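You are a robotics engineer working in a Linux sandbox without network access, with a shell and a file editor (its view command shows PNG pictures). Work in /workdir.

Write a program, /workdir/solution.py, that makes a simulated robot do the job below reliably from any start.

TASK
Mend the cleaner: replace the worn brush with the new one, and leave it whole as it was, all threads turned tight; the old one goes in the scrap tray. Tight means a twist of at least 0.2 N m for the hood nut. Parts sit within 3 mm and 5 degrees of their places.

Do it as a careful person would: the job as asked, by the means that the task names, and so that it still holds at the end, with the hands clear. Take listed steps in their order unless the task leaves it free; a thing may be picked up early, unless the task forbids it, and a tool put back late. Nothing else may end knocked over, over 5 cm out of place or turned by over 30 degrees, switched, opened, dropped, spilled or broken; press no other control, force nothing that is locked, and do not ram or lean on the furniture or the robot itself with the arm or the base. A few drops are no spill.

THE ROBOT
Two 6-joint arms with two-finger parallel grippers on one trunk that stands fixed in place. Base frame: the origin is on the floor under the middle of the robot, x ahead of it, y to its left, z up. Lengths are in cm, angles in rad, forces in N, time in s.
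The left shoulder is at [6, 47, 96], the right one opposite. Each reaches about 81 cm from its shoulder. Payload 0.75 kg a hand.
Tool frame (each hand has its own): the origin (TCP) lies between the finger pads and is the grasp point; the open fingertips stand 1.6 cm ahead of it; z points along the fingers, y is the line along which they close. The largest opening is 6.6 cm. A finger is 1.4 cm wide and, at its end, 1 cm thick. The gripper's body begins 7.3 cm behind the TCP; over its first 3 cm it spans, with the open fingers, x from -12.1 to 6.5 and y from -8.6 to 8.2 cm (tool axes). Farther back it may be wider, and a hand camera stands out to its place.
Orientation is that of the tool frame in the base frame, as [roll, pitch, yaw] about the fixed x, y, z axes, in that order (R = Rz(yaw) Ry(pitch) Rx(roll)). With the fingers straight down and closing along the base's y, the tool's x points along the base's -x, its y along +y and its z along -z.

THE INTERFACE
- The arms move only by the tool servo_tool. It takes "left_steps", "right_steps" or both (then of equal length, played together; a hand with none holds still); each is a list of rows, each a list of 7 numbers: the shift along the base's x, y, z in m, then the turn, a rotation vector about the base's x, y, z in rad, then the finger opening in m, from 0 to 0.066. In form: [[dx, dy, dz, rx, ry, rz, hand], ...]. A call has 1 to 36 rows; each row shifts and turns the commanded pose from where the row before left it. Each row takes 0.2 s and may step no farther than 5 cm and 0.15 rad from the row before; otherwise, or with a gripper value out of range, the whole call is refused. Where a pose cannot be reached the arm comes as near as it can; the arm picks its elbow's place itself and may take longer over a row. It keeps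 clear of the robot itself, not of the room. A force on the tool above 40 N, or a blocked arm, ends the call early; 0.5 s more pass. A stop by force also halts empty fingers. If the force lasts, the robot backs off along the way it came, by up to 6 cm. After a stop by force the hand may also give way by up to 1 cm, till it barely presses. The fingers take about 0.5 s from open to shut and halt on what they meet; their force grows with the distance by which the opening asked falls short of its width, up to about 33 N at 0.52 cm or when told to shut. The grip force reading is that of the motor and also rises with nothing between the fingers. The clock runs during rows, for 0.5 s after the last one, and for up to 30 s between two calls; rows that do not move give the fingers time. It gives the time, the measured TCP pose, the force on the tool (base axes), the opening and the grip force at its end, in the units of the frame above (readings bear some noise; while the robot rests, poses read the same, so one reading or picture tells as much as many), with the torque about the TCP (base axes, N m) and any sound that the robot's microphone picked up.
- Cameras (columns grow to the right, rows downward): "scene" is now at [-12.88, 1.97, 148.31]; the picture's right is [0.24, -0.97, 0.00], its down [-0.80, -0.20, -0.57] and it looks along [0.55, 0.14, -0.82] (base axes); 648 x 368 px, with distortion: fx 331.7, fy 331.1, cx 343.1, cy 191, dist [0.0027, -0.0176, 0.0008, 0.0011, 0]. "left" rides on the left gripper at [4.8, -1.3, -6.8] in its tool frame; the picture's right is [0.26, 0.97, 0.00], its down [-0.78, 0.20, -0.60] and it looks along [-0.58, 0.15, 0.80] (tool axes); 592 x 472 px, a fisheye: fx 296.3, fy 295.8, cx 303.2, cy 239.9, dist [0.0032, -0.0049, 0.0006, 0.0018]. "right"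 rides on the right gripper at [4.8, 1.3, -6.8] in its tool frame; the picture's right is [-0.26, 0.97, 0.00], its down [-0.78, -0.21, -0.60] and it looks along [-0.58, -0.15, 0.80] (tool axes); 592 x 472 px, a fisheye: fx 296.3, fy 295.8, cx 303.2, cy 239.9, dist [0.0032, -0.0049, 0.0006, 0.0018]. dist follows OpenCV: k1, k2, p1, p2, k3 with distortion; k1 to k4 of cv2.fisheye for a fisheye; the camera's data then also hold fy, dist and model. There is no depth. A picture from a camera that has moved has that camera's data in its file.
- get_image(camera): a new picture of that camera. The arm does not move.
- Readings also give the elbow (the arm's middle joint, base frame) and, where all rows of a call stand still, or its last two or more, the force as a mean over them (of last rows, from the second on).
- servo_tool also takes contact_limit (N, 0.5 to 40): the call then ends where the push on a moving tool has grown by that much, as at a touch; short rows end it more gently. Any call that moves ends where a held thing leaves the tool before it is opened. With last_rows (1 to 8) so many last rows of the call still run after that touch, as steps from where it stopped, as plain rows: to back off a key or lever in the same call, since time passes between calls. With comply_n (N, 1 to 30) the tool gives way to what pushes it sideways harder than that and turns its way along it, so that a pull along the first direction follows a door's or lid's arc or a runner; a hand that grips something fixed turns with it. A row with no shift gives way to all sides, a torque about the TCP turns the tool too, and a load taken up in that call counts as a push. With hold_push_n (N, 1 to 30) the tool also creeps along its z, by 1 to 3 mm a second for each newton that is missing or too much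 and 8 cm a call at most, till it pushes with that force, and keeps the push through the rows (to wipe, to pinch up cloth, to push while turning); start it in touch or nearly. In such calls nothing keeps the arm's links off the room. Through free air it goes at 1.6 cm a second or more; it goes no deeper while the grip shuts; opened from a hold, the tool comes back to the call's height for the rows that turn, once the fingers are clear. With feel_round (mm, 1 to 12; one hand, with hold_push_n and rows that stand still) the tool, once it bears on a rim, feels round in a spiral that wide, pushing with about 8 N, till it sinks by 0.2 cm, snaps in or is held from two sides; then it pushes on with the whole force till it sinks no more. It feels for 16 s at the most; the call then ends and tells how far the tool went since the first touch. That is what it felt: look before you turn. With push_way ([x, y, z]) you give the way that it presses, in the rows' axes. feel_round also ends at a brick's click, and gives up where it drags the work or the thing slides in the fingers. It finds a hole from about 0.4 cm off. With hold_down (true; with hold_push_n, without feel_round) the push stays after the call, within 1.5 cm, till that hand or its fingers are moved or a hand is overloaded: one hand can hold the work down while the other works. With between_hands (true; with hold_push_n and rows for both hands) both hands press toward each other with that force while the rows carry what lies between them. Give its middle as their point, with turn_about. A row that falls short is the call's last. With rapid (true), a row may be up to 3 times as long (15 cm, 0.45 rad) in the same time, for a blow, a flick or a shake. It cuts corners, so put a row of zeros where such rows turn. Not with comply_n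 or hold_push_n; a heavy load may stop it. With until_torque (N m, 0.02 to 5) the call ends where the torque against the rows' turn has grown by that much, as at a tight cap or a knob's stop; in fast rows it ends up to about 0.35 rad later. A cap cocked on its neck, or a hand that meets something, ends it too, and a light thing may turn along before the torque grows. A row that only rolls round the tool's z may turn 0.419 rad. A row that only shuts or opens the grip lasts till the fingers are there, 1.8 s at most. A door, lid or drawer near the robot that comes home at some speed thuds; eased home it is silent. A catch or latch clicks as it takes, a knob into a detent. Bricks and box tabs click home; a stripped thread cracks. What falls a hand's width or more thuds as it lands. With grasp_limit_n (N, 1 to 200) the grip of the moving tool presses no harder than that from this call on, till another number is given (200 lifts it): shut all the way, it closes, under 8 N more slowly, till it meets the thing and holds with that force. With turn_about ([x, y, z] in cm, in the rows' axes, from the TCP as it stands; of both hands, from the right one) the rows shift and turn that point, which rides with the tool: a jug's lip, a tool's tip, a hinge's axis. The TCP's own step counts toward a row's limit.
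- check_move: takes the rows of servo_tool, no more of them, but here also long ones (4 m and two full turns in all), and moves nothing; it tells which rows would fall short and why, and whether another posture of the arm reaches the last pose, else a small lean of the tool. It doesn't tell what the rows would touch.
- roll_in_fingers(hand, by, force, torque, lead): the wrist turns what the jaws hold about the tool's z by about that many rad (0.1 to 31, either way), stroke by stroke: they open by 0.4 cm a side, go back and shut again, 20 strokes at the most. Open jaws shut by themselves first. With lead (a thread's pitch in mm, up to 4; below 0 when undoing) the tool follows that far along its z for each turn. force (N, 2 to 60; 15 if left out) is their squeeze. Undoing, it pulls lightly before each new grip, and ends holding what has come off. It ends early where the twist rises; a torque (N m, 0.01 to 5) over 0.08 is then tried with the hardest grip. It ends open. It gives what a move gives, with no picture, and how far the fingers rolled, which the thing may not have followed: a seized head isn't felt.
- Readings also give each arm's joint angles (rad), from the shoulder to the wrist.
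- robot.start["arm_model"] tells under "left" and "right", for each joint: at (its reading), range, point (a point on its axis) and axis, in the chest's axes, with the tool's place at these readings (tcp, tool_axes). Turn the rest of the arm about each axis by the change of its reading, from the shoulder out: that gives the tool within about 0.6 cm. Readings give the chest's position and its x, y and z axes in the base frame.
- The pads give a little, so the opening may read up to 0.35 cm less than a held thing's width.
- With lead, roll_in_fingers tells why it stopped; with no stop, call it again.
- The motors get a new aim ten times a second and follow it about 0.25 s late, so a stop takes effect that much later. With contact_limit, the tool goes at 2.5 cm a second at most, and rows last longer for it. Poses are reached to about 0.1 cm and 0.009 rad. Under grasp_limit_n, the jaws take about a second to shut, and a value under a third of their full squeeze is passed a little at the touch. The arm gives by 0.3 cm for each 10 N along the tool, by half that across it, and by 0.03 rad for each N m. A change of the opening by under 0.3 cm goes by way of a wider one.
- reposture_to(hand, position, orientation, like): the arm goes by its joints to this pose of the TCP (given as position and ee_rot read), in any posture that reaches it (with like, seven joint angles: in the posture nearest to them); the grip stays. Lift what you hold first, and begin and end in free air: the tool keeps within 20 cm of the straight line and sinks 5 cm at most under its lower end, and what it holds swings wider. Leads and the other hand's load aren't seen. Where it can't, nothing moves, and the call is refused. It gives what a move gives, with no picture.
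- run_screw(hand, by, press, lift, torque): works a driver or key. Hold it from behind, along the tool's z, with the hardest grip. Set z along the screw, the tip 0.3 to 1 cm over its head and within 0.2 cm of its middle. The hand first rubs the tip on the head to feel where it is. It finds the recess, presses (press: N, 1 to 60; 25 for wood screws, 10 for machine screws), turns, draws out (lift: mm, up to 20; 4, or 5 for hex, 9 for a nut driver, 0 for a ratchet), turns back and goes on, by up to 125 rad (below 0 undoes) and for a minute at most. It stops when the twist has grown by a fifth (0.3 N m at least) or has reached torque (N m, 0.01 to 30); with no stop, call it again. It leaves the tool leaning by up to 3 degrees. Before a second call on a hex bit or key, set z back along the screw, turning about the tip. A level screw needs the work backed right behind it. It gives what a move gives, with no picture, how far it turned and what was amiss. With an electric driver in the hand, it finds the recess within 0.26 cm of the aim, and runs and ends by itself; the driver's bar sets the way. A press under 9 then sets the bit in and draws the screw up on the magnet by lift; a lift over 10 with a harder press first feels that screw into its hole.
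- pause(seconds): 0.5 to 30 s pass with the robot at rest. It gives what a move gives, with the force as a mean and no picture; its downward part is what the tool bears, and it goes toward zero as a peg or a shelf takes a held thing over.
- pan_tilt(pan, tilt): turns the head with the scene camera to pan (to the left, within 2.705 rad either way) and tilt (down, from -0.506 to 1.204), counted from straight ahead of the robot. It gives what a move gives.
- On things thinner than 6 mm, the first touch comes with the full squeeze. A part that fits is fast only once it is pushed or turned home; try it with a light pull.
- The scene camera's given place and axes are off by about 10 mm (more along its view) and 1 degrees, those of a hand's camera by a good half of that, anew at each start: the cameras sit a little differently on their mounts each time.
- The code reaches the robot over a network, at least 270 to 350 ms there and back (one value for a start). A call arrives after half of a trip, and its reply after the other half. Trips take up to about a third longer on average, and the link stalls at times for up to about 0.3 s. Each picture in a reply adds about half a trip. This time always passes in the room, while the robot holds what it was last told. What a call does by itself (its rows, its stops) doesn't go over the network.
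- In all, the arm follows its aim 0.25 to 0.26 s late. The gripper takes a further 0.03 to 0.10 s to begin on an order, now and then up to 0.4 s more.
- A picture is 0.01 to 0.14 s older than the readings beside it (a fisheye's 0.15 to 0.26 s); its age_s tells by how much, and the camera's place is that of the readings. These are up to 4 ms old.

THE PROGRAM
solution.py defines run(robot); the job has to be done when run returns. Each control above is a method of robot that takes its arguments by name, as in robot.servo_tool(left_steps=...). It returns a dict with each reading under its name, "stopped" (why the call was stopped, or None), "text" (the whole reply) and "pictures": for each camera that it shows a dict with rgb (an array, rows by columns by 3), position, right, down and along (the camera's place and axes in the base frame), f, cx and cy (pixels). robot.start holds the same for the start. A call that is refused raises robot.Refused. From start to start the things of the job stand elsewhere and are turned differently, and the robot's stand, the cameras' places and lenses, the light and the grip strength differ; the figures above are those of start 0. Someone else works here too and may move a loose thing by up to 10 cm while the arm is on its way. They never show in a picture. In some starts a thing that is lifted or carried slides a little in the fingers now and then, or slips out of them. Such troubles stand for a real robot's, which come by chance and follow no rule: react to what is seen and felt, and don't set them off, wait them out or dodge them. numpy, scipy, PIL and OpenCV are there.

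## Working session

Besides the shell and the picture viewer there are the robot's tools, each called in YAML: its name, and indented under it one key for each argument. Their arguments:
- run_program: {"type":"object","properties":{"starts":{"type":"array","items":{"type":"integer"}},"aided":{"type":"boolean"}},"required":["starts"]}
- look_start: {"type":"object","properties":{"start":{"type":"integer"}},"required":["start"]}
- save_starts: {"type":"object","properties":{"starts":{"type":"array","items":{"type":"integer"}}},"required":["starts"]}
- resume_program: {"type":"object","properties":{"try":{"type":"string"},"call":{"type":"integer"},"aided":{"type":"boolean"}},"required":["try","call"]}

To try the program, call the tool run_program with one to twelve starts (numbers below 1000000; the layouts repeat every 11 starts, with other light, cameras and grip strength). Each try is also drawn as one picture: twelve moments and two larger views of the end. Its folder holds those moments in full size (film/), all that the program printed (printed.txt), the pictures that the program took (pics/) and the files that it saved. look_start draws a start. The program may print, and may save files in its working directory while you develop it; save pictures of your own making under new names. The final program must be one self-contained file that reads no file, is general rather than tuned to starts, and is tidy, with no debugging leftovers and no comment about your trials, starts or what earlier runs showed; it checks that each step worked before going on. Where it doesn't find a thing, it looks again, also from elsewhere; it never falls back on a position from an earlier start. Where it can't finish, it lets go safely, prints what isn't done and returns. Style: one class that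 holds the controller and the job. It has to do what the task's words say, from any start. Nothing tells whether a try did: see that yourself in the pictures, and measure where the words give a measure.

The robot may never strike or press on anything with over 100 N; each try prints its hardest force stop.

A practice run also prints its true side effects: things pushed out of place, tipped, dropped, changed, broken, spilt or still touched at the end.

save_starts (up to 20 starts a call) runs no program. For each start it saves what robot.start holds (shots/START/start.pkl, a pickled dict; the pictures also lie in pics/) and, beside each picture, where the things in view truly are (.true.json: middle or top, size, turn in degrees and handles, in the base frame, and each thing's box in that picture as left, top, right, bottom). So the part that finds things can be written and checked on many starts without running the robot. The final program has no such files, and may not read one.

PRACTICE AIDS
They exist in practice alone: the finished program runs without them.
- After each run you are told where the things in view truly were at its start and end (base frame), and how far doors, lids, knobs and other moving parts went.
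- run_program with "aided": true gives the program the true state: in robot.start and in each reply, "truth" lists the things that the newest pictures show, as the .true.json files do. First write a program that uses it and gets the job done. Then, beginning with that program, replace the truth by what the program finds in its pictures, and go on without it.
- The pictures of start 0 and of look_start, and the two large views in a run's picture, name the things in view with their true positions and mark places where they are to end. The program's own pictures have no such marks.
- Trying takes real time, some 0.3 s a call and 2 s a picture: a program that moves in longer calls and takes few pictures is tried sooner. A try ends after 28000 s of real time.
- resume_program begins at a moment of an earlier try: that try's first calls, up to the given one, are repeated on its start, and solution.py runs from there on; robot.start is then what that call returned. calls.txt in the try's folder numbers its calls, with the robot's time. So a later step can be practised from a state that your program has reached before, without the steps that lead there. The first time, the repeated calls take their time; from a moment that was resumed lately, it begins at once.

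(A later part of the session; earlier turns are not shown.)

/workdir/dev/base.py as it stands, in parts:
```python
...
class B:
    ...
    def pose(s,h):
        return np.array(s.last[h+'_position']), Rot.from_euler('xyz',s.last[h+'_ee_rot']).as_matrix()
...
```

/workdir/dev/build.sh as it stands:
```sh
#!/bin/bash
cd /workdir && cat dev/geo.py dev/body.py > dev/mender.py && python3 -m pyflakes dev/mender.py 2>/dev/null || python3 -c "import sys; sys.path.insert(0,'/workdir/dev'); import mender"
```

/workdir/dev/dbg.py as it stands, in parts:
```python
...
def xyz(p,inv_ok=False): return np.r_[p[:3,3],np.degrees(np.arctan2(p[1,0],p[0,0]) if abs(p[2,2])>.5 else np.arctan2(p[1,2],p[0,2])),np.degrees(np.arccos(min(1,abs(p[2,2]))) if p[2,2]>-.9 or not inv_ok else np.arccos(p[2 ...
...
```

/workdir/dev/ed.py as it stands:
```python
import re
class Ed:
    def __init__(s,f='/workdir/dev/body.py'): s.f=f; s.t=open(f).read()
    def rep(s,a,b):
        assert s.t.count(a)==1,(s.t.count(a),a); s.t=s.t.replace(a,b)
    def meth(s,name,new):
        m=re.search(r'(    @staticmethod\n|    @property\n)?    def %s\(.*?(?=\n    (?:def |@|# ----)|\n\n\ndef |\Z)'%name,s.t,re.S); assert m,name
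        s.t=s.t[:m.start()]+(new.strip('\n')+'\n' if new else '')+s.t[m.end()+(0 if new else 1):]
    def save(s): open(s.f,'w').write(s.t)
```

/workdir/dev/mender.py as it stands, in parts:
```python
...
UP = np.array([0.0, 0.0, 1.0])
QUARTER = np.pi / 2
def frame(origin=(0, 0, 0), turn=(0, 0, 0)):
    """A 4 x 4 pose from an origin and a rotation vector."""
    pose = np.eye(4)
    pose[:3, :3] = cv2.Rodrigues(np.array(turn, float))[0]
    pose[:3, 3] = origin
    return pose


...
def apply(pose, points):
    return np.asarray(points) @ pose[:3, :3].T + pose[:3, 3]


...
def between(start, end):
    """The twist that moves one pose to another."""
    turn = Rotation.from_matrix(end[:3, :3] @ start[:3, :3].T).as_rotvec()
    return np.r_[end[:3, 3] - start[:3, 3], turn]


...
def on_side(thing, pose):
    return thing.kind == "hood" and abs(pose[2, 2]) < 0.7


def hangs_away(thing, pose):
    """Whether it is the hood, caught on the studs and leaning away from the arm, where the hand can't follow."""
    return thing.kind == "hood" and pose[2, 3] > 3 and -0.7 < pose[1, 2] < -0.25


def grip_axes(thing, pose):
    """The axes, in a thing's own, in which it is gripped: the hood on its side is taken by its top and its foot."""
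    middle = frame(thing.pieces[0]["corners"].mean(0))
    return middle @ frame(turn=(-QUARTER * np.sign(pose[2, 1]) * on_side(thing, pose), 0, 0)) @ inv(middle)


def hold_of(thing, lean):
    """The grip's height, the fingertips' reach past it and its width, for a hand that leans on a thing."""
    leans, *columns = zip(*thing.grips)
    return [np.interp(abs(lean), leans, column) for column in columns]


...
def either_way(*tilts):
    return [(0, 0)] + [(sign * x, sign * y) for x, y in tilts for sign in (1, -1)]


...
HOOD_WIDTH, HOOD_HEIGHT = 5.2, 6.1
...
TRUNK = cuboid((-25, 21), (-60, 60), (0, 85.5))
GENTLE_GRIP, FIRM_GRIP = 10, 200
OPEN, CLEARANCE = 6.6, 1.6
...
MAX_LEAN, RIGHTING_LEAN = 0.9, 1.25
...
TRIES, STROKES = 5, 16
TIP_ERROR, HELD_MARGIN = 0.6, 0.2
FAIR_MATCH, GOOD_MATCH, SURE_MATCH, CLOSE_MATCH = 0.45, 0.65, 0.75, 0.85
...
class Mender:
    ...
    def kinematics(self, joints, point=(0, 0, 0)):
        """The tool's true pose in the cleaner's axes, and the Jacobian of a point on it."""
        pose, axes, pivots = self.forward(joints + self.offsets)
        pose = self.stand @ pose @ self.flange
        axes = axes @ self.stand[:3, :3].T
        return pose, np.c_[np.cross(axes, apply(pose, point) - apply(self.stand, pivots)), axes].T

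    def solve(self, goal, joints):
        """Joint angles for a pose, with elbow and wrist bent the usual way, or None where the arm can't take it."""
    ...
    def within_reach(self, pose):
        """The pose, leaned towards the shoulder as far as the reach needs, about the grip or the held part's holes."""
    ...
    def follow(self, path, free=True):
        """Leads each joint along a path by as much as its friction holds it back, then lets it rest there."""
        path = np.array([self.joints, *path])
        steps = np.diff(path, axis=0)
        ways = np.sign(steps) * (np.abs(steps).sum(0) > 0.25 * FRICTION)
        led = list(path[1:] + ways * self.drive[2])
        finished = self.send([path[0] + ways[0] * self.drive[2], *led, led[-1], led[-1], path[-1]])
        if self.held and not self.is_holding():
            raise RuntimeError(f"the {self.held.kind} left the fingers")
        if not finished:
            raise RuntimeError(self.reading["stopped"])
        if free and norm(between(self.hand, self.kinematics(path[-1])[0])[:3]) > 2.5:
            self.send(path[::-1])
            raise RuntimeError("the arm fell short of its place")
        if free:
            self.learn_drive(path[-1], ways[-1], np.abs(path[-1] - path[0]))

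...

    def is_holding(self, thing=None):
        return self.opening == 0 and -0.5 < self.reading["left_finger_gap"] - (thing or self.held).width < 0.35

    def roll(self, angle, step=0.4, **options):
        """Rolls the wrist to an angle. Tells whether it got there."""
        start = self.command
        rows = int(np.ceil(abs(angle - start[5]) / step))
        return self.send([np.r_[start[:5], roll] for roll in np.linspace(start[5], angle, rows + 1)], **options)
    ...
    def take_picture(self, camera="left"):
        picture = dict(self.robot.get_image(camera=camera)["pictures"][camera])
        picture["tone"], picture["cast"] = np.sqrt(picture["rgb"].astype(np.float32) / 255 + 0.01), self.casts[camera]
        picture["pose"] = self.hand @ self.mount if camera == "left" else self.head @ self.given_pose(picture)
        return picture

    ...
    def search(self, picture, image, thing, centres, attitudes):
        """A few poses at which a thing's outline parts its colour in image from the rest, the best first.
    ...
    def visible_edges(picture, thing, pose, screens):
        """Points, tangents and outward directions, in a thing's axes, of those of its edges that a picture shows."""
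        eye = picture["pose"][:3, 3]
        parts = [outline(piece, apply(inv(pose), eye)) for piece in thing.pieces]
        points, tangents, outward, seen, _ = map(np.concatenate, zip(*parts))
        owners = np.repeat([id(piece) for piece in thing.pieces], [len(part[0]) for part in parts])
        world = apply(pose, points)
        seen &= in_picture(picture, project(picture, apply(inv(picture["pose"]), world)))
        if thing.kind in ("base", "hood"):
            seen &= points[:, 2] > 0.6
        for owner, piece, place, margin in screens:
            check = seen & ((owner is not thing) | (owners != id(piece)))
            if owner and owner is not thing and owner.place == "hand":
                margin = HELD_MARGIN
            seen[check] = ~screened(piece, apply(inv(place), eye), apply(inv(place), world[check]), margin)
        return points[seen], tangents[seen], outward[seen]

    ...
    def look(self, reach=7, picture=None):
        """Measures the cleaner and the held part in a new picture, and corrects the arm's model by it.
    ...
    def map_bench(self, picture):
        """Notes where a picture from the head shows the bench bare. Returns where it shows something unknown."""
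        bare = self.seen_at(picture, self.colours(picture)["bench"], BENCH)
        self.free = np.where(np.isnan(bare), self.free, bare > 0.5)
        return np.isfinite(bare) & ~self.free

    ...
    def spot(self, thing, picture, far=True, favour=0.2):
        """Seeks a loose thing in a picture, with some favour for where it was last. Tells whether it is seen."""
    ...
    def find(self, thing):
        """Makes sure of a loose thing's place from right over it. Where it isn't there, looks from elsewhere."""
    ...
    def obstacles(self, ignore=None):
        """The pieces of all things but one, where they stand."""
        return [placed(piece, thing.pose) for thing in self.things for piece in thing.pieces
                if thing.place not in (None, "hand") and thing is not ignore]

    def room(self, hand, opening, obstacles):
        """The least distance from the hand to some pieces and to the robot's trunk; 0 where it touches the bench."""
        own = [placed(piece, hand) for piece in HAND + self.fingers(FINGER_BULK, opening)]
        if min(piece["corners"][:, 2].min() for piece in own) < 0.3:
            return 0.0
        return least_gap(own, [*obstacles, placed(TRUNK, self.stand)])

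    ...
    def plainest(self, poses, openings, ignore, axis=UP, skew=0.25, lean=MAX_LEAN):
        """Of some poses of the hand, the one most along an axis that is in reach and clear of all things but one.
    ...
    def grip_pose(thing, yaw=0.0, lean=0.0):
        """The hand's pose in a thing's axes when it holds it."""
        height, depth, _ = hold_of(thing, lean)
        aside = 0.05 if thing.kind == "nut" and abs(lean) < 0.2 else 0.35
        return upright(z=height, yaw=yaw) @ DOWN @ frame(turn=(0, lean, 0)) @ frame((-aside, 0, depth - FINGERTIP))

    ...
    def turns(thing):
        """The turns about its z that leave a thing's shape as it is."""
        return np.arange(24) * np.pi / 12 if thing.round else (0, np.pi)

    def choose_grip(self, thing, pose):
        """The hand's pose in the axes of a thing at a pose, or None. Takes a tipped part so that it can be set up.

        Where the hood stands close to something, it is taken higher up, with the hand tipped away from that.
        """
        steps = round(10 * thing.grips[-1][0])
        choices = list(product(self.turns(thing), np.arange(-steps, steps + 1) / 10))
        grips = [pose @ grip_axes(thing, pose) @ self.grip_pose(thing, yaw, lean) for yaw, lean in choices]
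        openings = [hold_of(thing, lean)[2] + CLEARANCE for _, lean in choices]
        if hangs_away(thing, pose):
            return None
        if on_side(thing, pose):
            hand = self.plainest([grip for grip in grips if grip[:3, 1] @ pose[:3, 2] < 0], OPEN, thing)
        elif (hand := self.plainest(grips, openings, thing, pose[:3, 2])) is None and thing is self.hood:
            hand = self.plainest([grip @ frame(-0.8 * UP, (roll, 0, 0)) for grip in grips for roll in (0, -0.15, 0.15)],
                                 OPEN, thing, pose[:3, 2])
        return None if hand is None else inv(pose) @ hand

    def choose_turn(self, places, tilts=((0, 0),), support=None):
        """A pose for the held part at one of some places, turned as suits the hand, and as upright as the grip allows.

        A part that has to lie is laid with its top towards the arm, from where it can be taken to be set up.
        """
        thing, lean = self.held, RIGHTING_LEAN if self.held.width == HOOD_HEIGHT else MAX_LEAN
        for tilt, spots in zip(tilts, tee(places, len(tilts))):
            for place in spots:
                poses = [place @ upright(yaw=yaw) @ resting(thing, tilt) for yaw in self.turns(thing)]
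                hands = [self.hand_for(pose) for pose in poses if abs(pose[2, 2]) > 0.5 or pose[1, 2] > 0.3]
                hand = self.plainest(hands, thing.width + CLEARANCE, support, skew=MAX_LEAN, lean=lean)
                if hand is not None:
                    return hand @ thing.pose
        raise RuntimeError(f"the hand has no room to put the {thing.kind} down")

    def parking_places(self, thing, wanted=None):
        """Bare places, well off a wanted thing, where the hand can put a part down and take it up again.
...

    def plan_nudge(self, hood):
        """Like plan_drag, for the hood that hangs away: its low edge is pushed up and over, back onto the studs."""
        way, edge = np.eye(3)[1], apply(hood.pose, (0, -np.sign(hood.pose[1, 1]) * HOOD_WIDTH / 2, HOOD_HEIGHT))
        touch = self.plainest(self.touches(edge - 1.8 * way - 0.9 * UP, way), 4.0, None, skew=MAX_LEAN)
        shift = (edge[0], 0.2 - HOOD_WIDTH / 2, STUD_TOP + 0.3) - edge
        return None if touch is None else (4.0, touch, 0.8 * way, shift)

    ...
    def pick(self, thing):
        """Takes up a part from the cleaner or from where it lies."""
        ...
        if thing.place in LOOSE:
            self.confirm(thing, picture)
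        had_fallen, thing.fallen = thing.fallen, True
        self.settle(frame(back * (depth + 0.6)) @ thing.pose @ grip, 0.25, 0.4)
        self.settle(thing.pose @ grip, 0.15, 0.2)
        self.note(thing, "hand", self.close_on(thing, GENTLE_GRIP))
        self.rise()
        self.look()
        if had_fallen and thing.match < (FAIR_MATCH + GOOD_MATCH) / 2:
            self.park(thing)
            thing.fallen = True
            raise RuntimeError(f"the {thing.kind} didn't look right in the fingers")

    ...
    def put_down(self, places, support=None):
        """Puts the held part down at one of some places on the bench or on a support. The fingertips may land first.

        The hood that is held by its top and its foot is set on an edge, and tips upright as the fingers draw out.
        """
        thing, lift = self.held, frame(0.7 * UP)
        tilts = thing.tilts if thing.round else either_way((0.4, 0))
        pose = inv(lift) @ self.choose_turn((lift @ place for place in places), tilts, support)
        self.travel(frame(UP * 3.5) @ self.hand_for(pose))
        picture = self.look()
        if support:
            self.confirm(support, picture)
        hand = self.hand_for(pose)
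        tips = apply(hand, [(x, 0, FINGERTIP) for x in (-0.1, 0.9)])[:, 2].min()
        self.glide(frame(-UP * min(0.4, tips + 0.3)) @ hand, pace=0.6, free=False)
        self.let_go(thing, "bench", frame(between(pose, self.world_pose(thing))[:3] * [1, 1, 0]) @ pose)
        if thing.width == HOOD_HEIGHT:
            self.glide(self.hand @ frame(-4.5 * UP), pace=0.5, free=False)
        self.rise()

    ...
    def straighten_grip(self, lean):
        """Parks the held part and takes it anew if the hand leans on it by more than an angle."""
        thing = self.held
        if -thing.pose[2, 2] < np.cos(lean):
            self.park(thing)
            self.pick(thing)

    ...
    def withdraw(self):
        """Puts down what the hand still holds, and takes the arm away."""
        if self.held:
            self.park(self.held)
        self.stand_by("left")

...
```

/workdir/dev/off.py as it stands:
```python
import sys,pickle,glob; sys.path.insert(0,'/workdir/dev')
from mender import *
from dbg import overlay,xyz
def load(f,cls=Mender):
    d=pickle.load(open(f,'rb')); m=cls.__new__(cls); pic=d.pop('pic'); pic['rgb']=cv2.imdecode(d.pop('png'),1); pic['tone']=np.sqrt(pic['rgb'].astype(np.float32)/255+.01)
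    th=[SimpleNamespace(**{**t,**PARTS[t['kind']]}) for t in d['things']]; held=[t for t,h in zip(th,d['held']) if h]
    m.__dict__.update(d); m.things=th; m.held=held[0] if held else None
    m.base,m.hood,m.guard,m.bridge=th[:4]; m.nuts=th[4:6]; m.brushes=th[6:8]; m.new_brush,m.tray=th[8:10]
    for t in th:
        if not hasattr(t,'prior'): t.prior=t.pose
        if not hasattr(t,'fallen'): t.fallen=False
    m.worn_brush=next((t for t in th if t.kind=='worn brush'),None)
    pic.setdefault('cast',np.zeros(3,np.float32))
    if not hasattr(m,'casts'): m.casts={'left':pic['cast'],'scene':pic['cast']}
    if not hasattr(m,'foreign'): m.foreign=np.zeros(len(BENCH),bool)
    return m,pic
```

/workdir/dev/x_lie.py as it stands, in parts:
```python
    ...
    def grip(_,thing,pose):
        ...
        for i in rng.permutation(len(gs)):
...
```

```bash
cd /workdir/dev; python3 - <<'EOF'
from ed import Ed
import re
old=open('body_v8.py').read()
e=Ed()
e.meth('touches',''); e.meth('plan_nudge','')
e.meth('plan_drag',re.search(r'    def plan_drag\(.*?(?=\n    def can_grip)',old,re.S).group(0))
e.rep('''def hangs_away(thing, pose):
    """Whether it is the hood, caught on the studs and leaning away from the arm, where the hand can't follow."""
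    return thing.kind == "hood" and pose[2, 3] > 3 and -0.7 < pose[1, 2] < -0.25


''','')
e.meth('choose_grip','''
    def choose_grip(self, thing, pose):
        """The hand's pose in the axes of a thing at a pose, or None. Takes a tipped part so that it can be set up.

        The hood may be taken askew or, where it stands close to something, higher up and with the hand tipped away.
        """
        steps = round(10 * thing.grips[-1][0])
        choices = list(product(self.turns(thing), np.arange(-steps, steps + 1) / 10))
        grips = [pose @ grip_axes(thing, pose) @ self.grip_pose(thing, yaw, lean) for yaw, lean in choices]
        if thing is not self.hood:
            openings = [hold_of(thing, lean)[2] + CLEARANCE for _, lean in choices]
            hand = self.plainest(grips, openings, thing, pose[:3, 2])
        elif on_side(thing, pose):
            hand = self.plainest([grip for grip in grips if grip[:3, 1] @ pose[:3, 2] < 0], OPEN, thing)
        elif (hand := self.plainest(grips, OPEN, thing, pose[:3, 2], skew=0.45)) is None:
            hand = self.plainest([grip @ frame(-0.8 * UP, (roll, 0, 0)) for grip in grips for roll in (0, -0.15, 0.15)],
                                 OPEN, thing, pose[:3, 2])
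        return None if hand is None else inv(pose) @ hand
''')
e.meth('is_holding','''
    def is_holding(self, thing=None):
        """Whether the fingers are shut on something as wide as a thing. The hood may also sit askew between them."""
        thing, gap = thing or self.held, self.reading["left_finger_gap"]
        widest = OPEN - 0.2 if thing is self.hood else thing.width + WIDTH_ERROR
        return self.opening == 0 and thing.width - 0.5 < gap < widest
''')
e.rep('TIP_ERROR, HELD_MARGIN = 0.6, 0.2','TIP_ERROR, WIDTH_ERROR, HELD_MARGIN = 0.6, 0.35, 0.2')
e.rep('''        if had_fallen and thing.match < (FAIR_MATCH + GOOD_MATCH) / 2:
''','''        askew = self.reading["left_finger_gap"] > thing.width + WIDTH_ERROR
        if askew or (had_fallen and thing.match < (FAIR_MATCH + GOOD_MATCH) / 2):
''')
e.rep('''        if thing.kind in ("base", "hood"):
''','''        if thing.kind in ("base", "hood") and not on_side(thing, pose):
''')
e.rep('''        if free and norm(between(self.hand, self.kinematics(path[-1])[0])[:3]) > 2.5:
''','''        landed = self.reading["left_force"][2] > BEARING
        if free and norm(between(self.hand, self.kinematics(path[-1])[0])[:3]) > (1.0 if landed else 2.5):
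''')
e.rep('GENTLE_GRIP, FIRM_GRIP = 10, 200','GENTLE_GRIP, FIRM_GRIP, BEARING = 10, 200, 14')
e.rep('''        thing, lean = self.held, RIGHTING_LEAN if self.held.width == HOOD_HEIGHT else MAX_LEAN
''','''        thing = self.held
        skew, lean = (0.1, RIGHTING_LEAN) if thing.width == HOOD_HEIGHT else (MAX_LEAN, MAX_LEAN)
''')
e.rep('support, skew=MAX_LEAN, lean=lean)','support, skew=skew, lean=lean)')
e.rep('either_way((0.4, 0))\n','either_way((0.4, 0), (QUARTER, 0))\n')
e.meth('park','''
    def lay_aside(self, thing, wanted=None):
        """Puts the held part down where the bench is bare now."""
        picture = self.take_picture("scene")
        for other in (self.tray, self.new_brush):
            if other.place == "bench":
                self.spot(other, picture)
        self.map_bench(picture)
        self.put_down(islice(self.parking_places(thing, wanted), 0, 200, 5))
        thing.parking, thing.fallen = None, thing.pose[2, 2] < 0.95

    def park(self, thing, wanted=None):
        """Stands the held part on the bench. A tipped one may have to be laid down and taken anew."""
        for _ in range(TRIES):
            self.lay_aside(thing, wanted)
            if thing.fallen:
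                self.find(thing)
            else:
                self.spot(thing, self.look())
            if thing.pose[2, 2] > 0.9:
                return
            self.pick(thing)
        raise RuntimeError(f"the {thing.kind} couldn't be stood up")
''')
e.rep('''            self.park(self.held)
        self.stand_by''','''            self.lay_aside(self.held)
        self.stand_by''')
e.save()
EOF
./build.sh; awk 'length>120' mender.py; wc -l mender.py; grep -n "def choose_turn" -A 18 mender.py
cat > t_rec.py <<'EOF'
import os; os.environ['OMP_NUM_THREADS']='1'
import time
from off import *
np.set_printoptions(precision=2,suppress=True,linewidth=200)
for f in '046_start114/ov/0218 054_start8/ov/0227 054_start5/ov/0228 054_start10/ov/0252'.split():
    m,pic=load(f'/workdir/runs/{f}.pkl'); t=m.hood
    g=m.choose_grip(t,t.pose)
    if g is None: print(f,None); continue
    H=t.pose@g; R=m.within_reach(H); print(f,apply(m.stand,m.pivots[1]),xyz(t.pose),'grip',xyz(R),'forced in tool axes',np.degrees(H[:3,:3].T@between(H,R)[3:]),'room %.1f'%m.room(R,OPEN,m.obstacles(t)),m.solve(R,m.joints))
for f in '054_start8/ov/0367 054_start8/ov/0380 054_start8/ov/0314 054_start3/ov/0360'.split():
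    m,pic=load(f'/workdir/runs/{f}.pkl'); t=m.hood; m.look(picture=pic); m.spot(t,pic); print(f,xyz(t.pose),t.match)
EOF
python3 t_rec.py
grep -hE "^\[.*\] +move" ../runs/04[0-3]_*/log.txt | python3 -c "
import sys,re,numpy as np
R=[]
for l in sys.stdin:
    e=re.search(r'err \[(.*?)\]',l); f=re.search(r'F \[(.*?)\]',l)
    if e and f: R.append([np.linalg.norm(np.array(e.group(1).split(),float)),float(f.group(1).split()[2])])
R=np.array(R); print(len(R),np.quantile(R[:,1],[.5,.99,.999,1]), (R[:,0]>1).sum(), R[(R[:,0]>1)&(R[:,1]>8)])"
```

```text
1670 mender.py
1152:    def choose_turn(self, places, tilts=((0, 0),), support=None):
1153-        """A pose for the held part at one of some places, turned as suits the hand, and as upright as the grip allows.
1154-
1155-        A part that has to lie is laid with its top towards the arm, from where it can be taken to be set up.
1156-        """
1157-        thing = self.held
1158-        skew, lean = (0.1, RIGHTING_LEAN) if thing.width == HOOD_HEIGHT else (MAX_LEAN, MAX_LEAN)
1159-        for tilt, spots in zip(tilts, tee(places, len(tilts))):
1160-            for place in spots:
1161-                poses = [place @ upright(yaw=yaw) @ resting(thing, tilt) for yaw in self.turns(thing)]
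1162-                hands = [self.hand_for(pose) for pose in poses if abs(pose[2, 2]) > 0.5 or pose[1, 2] > 0.3]
1163-                hand = self.plainest(hands, thing.width + CLEARANCE, support, skew=skew, lean=lean)
1164-                if hand is not None:
1165-                    return hand @ thing.pose
1166-        raise RuntimeError(f"the hand has no room to put the {thing.kind} down")
1167-
1168-    def parking_places(self, thing, wanted=None):
1169-        """Bare places, well off a wanted thing, where the hand can put a part down and take it up again.
1170-
046_start114/ov/0218 [-7.25 57.27 22.1 ] [-0.05  0.74  5.74 -0.3  26.98] grip [-0.86 -1.26 10.78 -9.7  20.83] forced in tool axes [-25.11   4.87   0.  ] room 0.5 [ 0.81  1.02  0.66 -0.41  1.45 -1.68]
054_start8/ov/0227 [-7.41 57.23 22.46] [-0.11  0.7   5.89 -0.08 26.97] grip [ -1.08  -1.31  10.84 -15.99  31.6 ] forced in tool axes [-22.62   5.24  -0.  ] room 0.4 [ 0.86  1.05  0.65 -0.54  1.48 -1.71]
054_start5/ov/0228 [-8.64 58.25 21.89] [ 0.17  0.72  5.95 -0.   27.11] grip [ -0.29  -1.41  11.19 159.72  37.86] forced in tool axes [24.01 -6.97  0.  ] room 0.3 [ 0.85  1.05  0.68 -0.64  1.49  1.46]
054_start10/ov/0252 [-12.97  57.61  22.27] [ 0.12  0.72  6.01 -0.16 27.19] grip [ -0.46  -1.5   11.22 154.95  44.02] forced in tool axes [19.75 -7.11  0.  ] room 0.4 [ 0.79  1.08  0.67 -0.71  1.46  1.47]
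054_start8/ov/0367 [ 1.32 12.44  2.78 90.1  89.81] 0.846814345782583
054_start8/ov/0380 [ 1.05 12.32  2.66 90.99 89.38] 0.8647308099159703
054_start8/ov/0314 [ 1.36 12.33  2.83 89.99 89.87] 0.8490911031857206
054_start3/ov/0360 [-6.89 13.45  2.57 89.79 90.  ] 0.8680567764859589
4772 [-1.2     3.129   6.2458 12.2   ] 8 []
```

```bash
cd /workdir; ls; ls dev; cat dev/cfg.json; cat solution.py | head; wc -l dev/mender.py
```

```text
dev
pics
runs
shots
solution.py
start0
__pycache__
am.pkl
b2.py
b3.py
b4.py
b5.py
ba.py
ba2.py
base.py
bias.py
body.py
body_v1.py
body_v2.py
body_v3.py
body_v4.py
body_v5.py
body_v6.py
body_v7.py
body_v8.py
build.sh
cfg.json
cl.pkl
crop.py
ctl.py
dbg.py
dims.py
drops.py
ed.py
ex.py
fc.txt
finger.pkl
fitcleaner.py
fitfinger.py
geo.py
geo_v7.py
geo_v8.py
handv.py
kin.py
mender.py
mont.py
moves.py
off.py
ortho.py
plan.py
raw.py
replay.py
showlog.py
single_v7.py
sl
slides.py
t1.py
t2.py
t3.py
t_cal.py
t_col.py
t_col2.py
t_drag.py
t_first.py
t_head.py
t_park.py
t_rec.py
t_spot.py
t_tip.py
vis.py
x_hood.py
x_lie.py
x_moves.py
x_scen.py
x_tight.py
x_tight2.py
x_tip.py
x_tip2.py
{"truth":2,"exp":"x_hood","trials":[-0.9,"knock","knock"]}
import sys
sys.path.insert(0, '/workdir/dev')
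from dbg import run
1670 dev/mender.py
```

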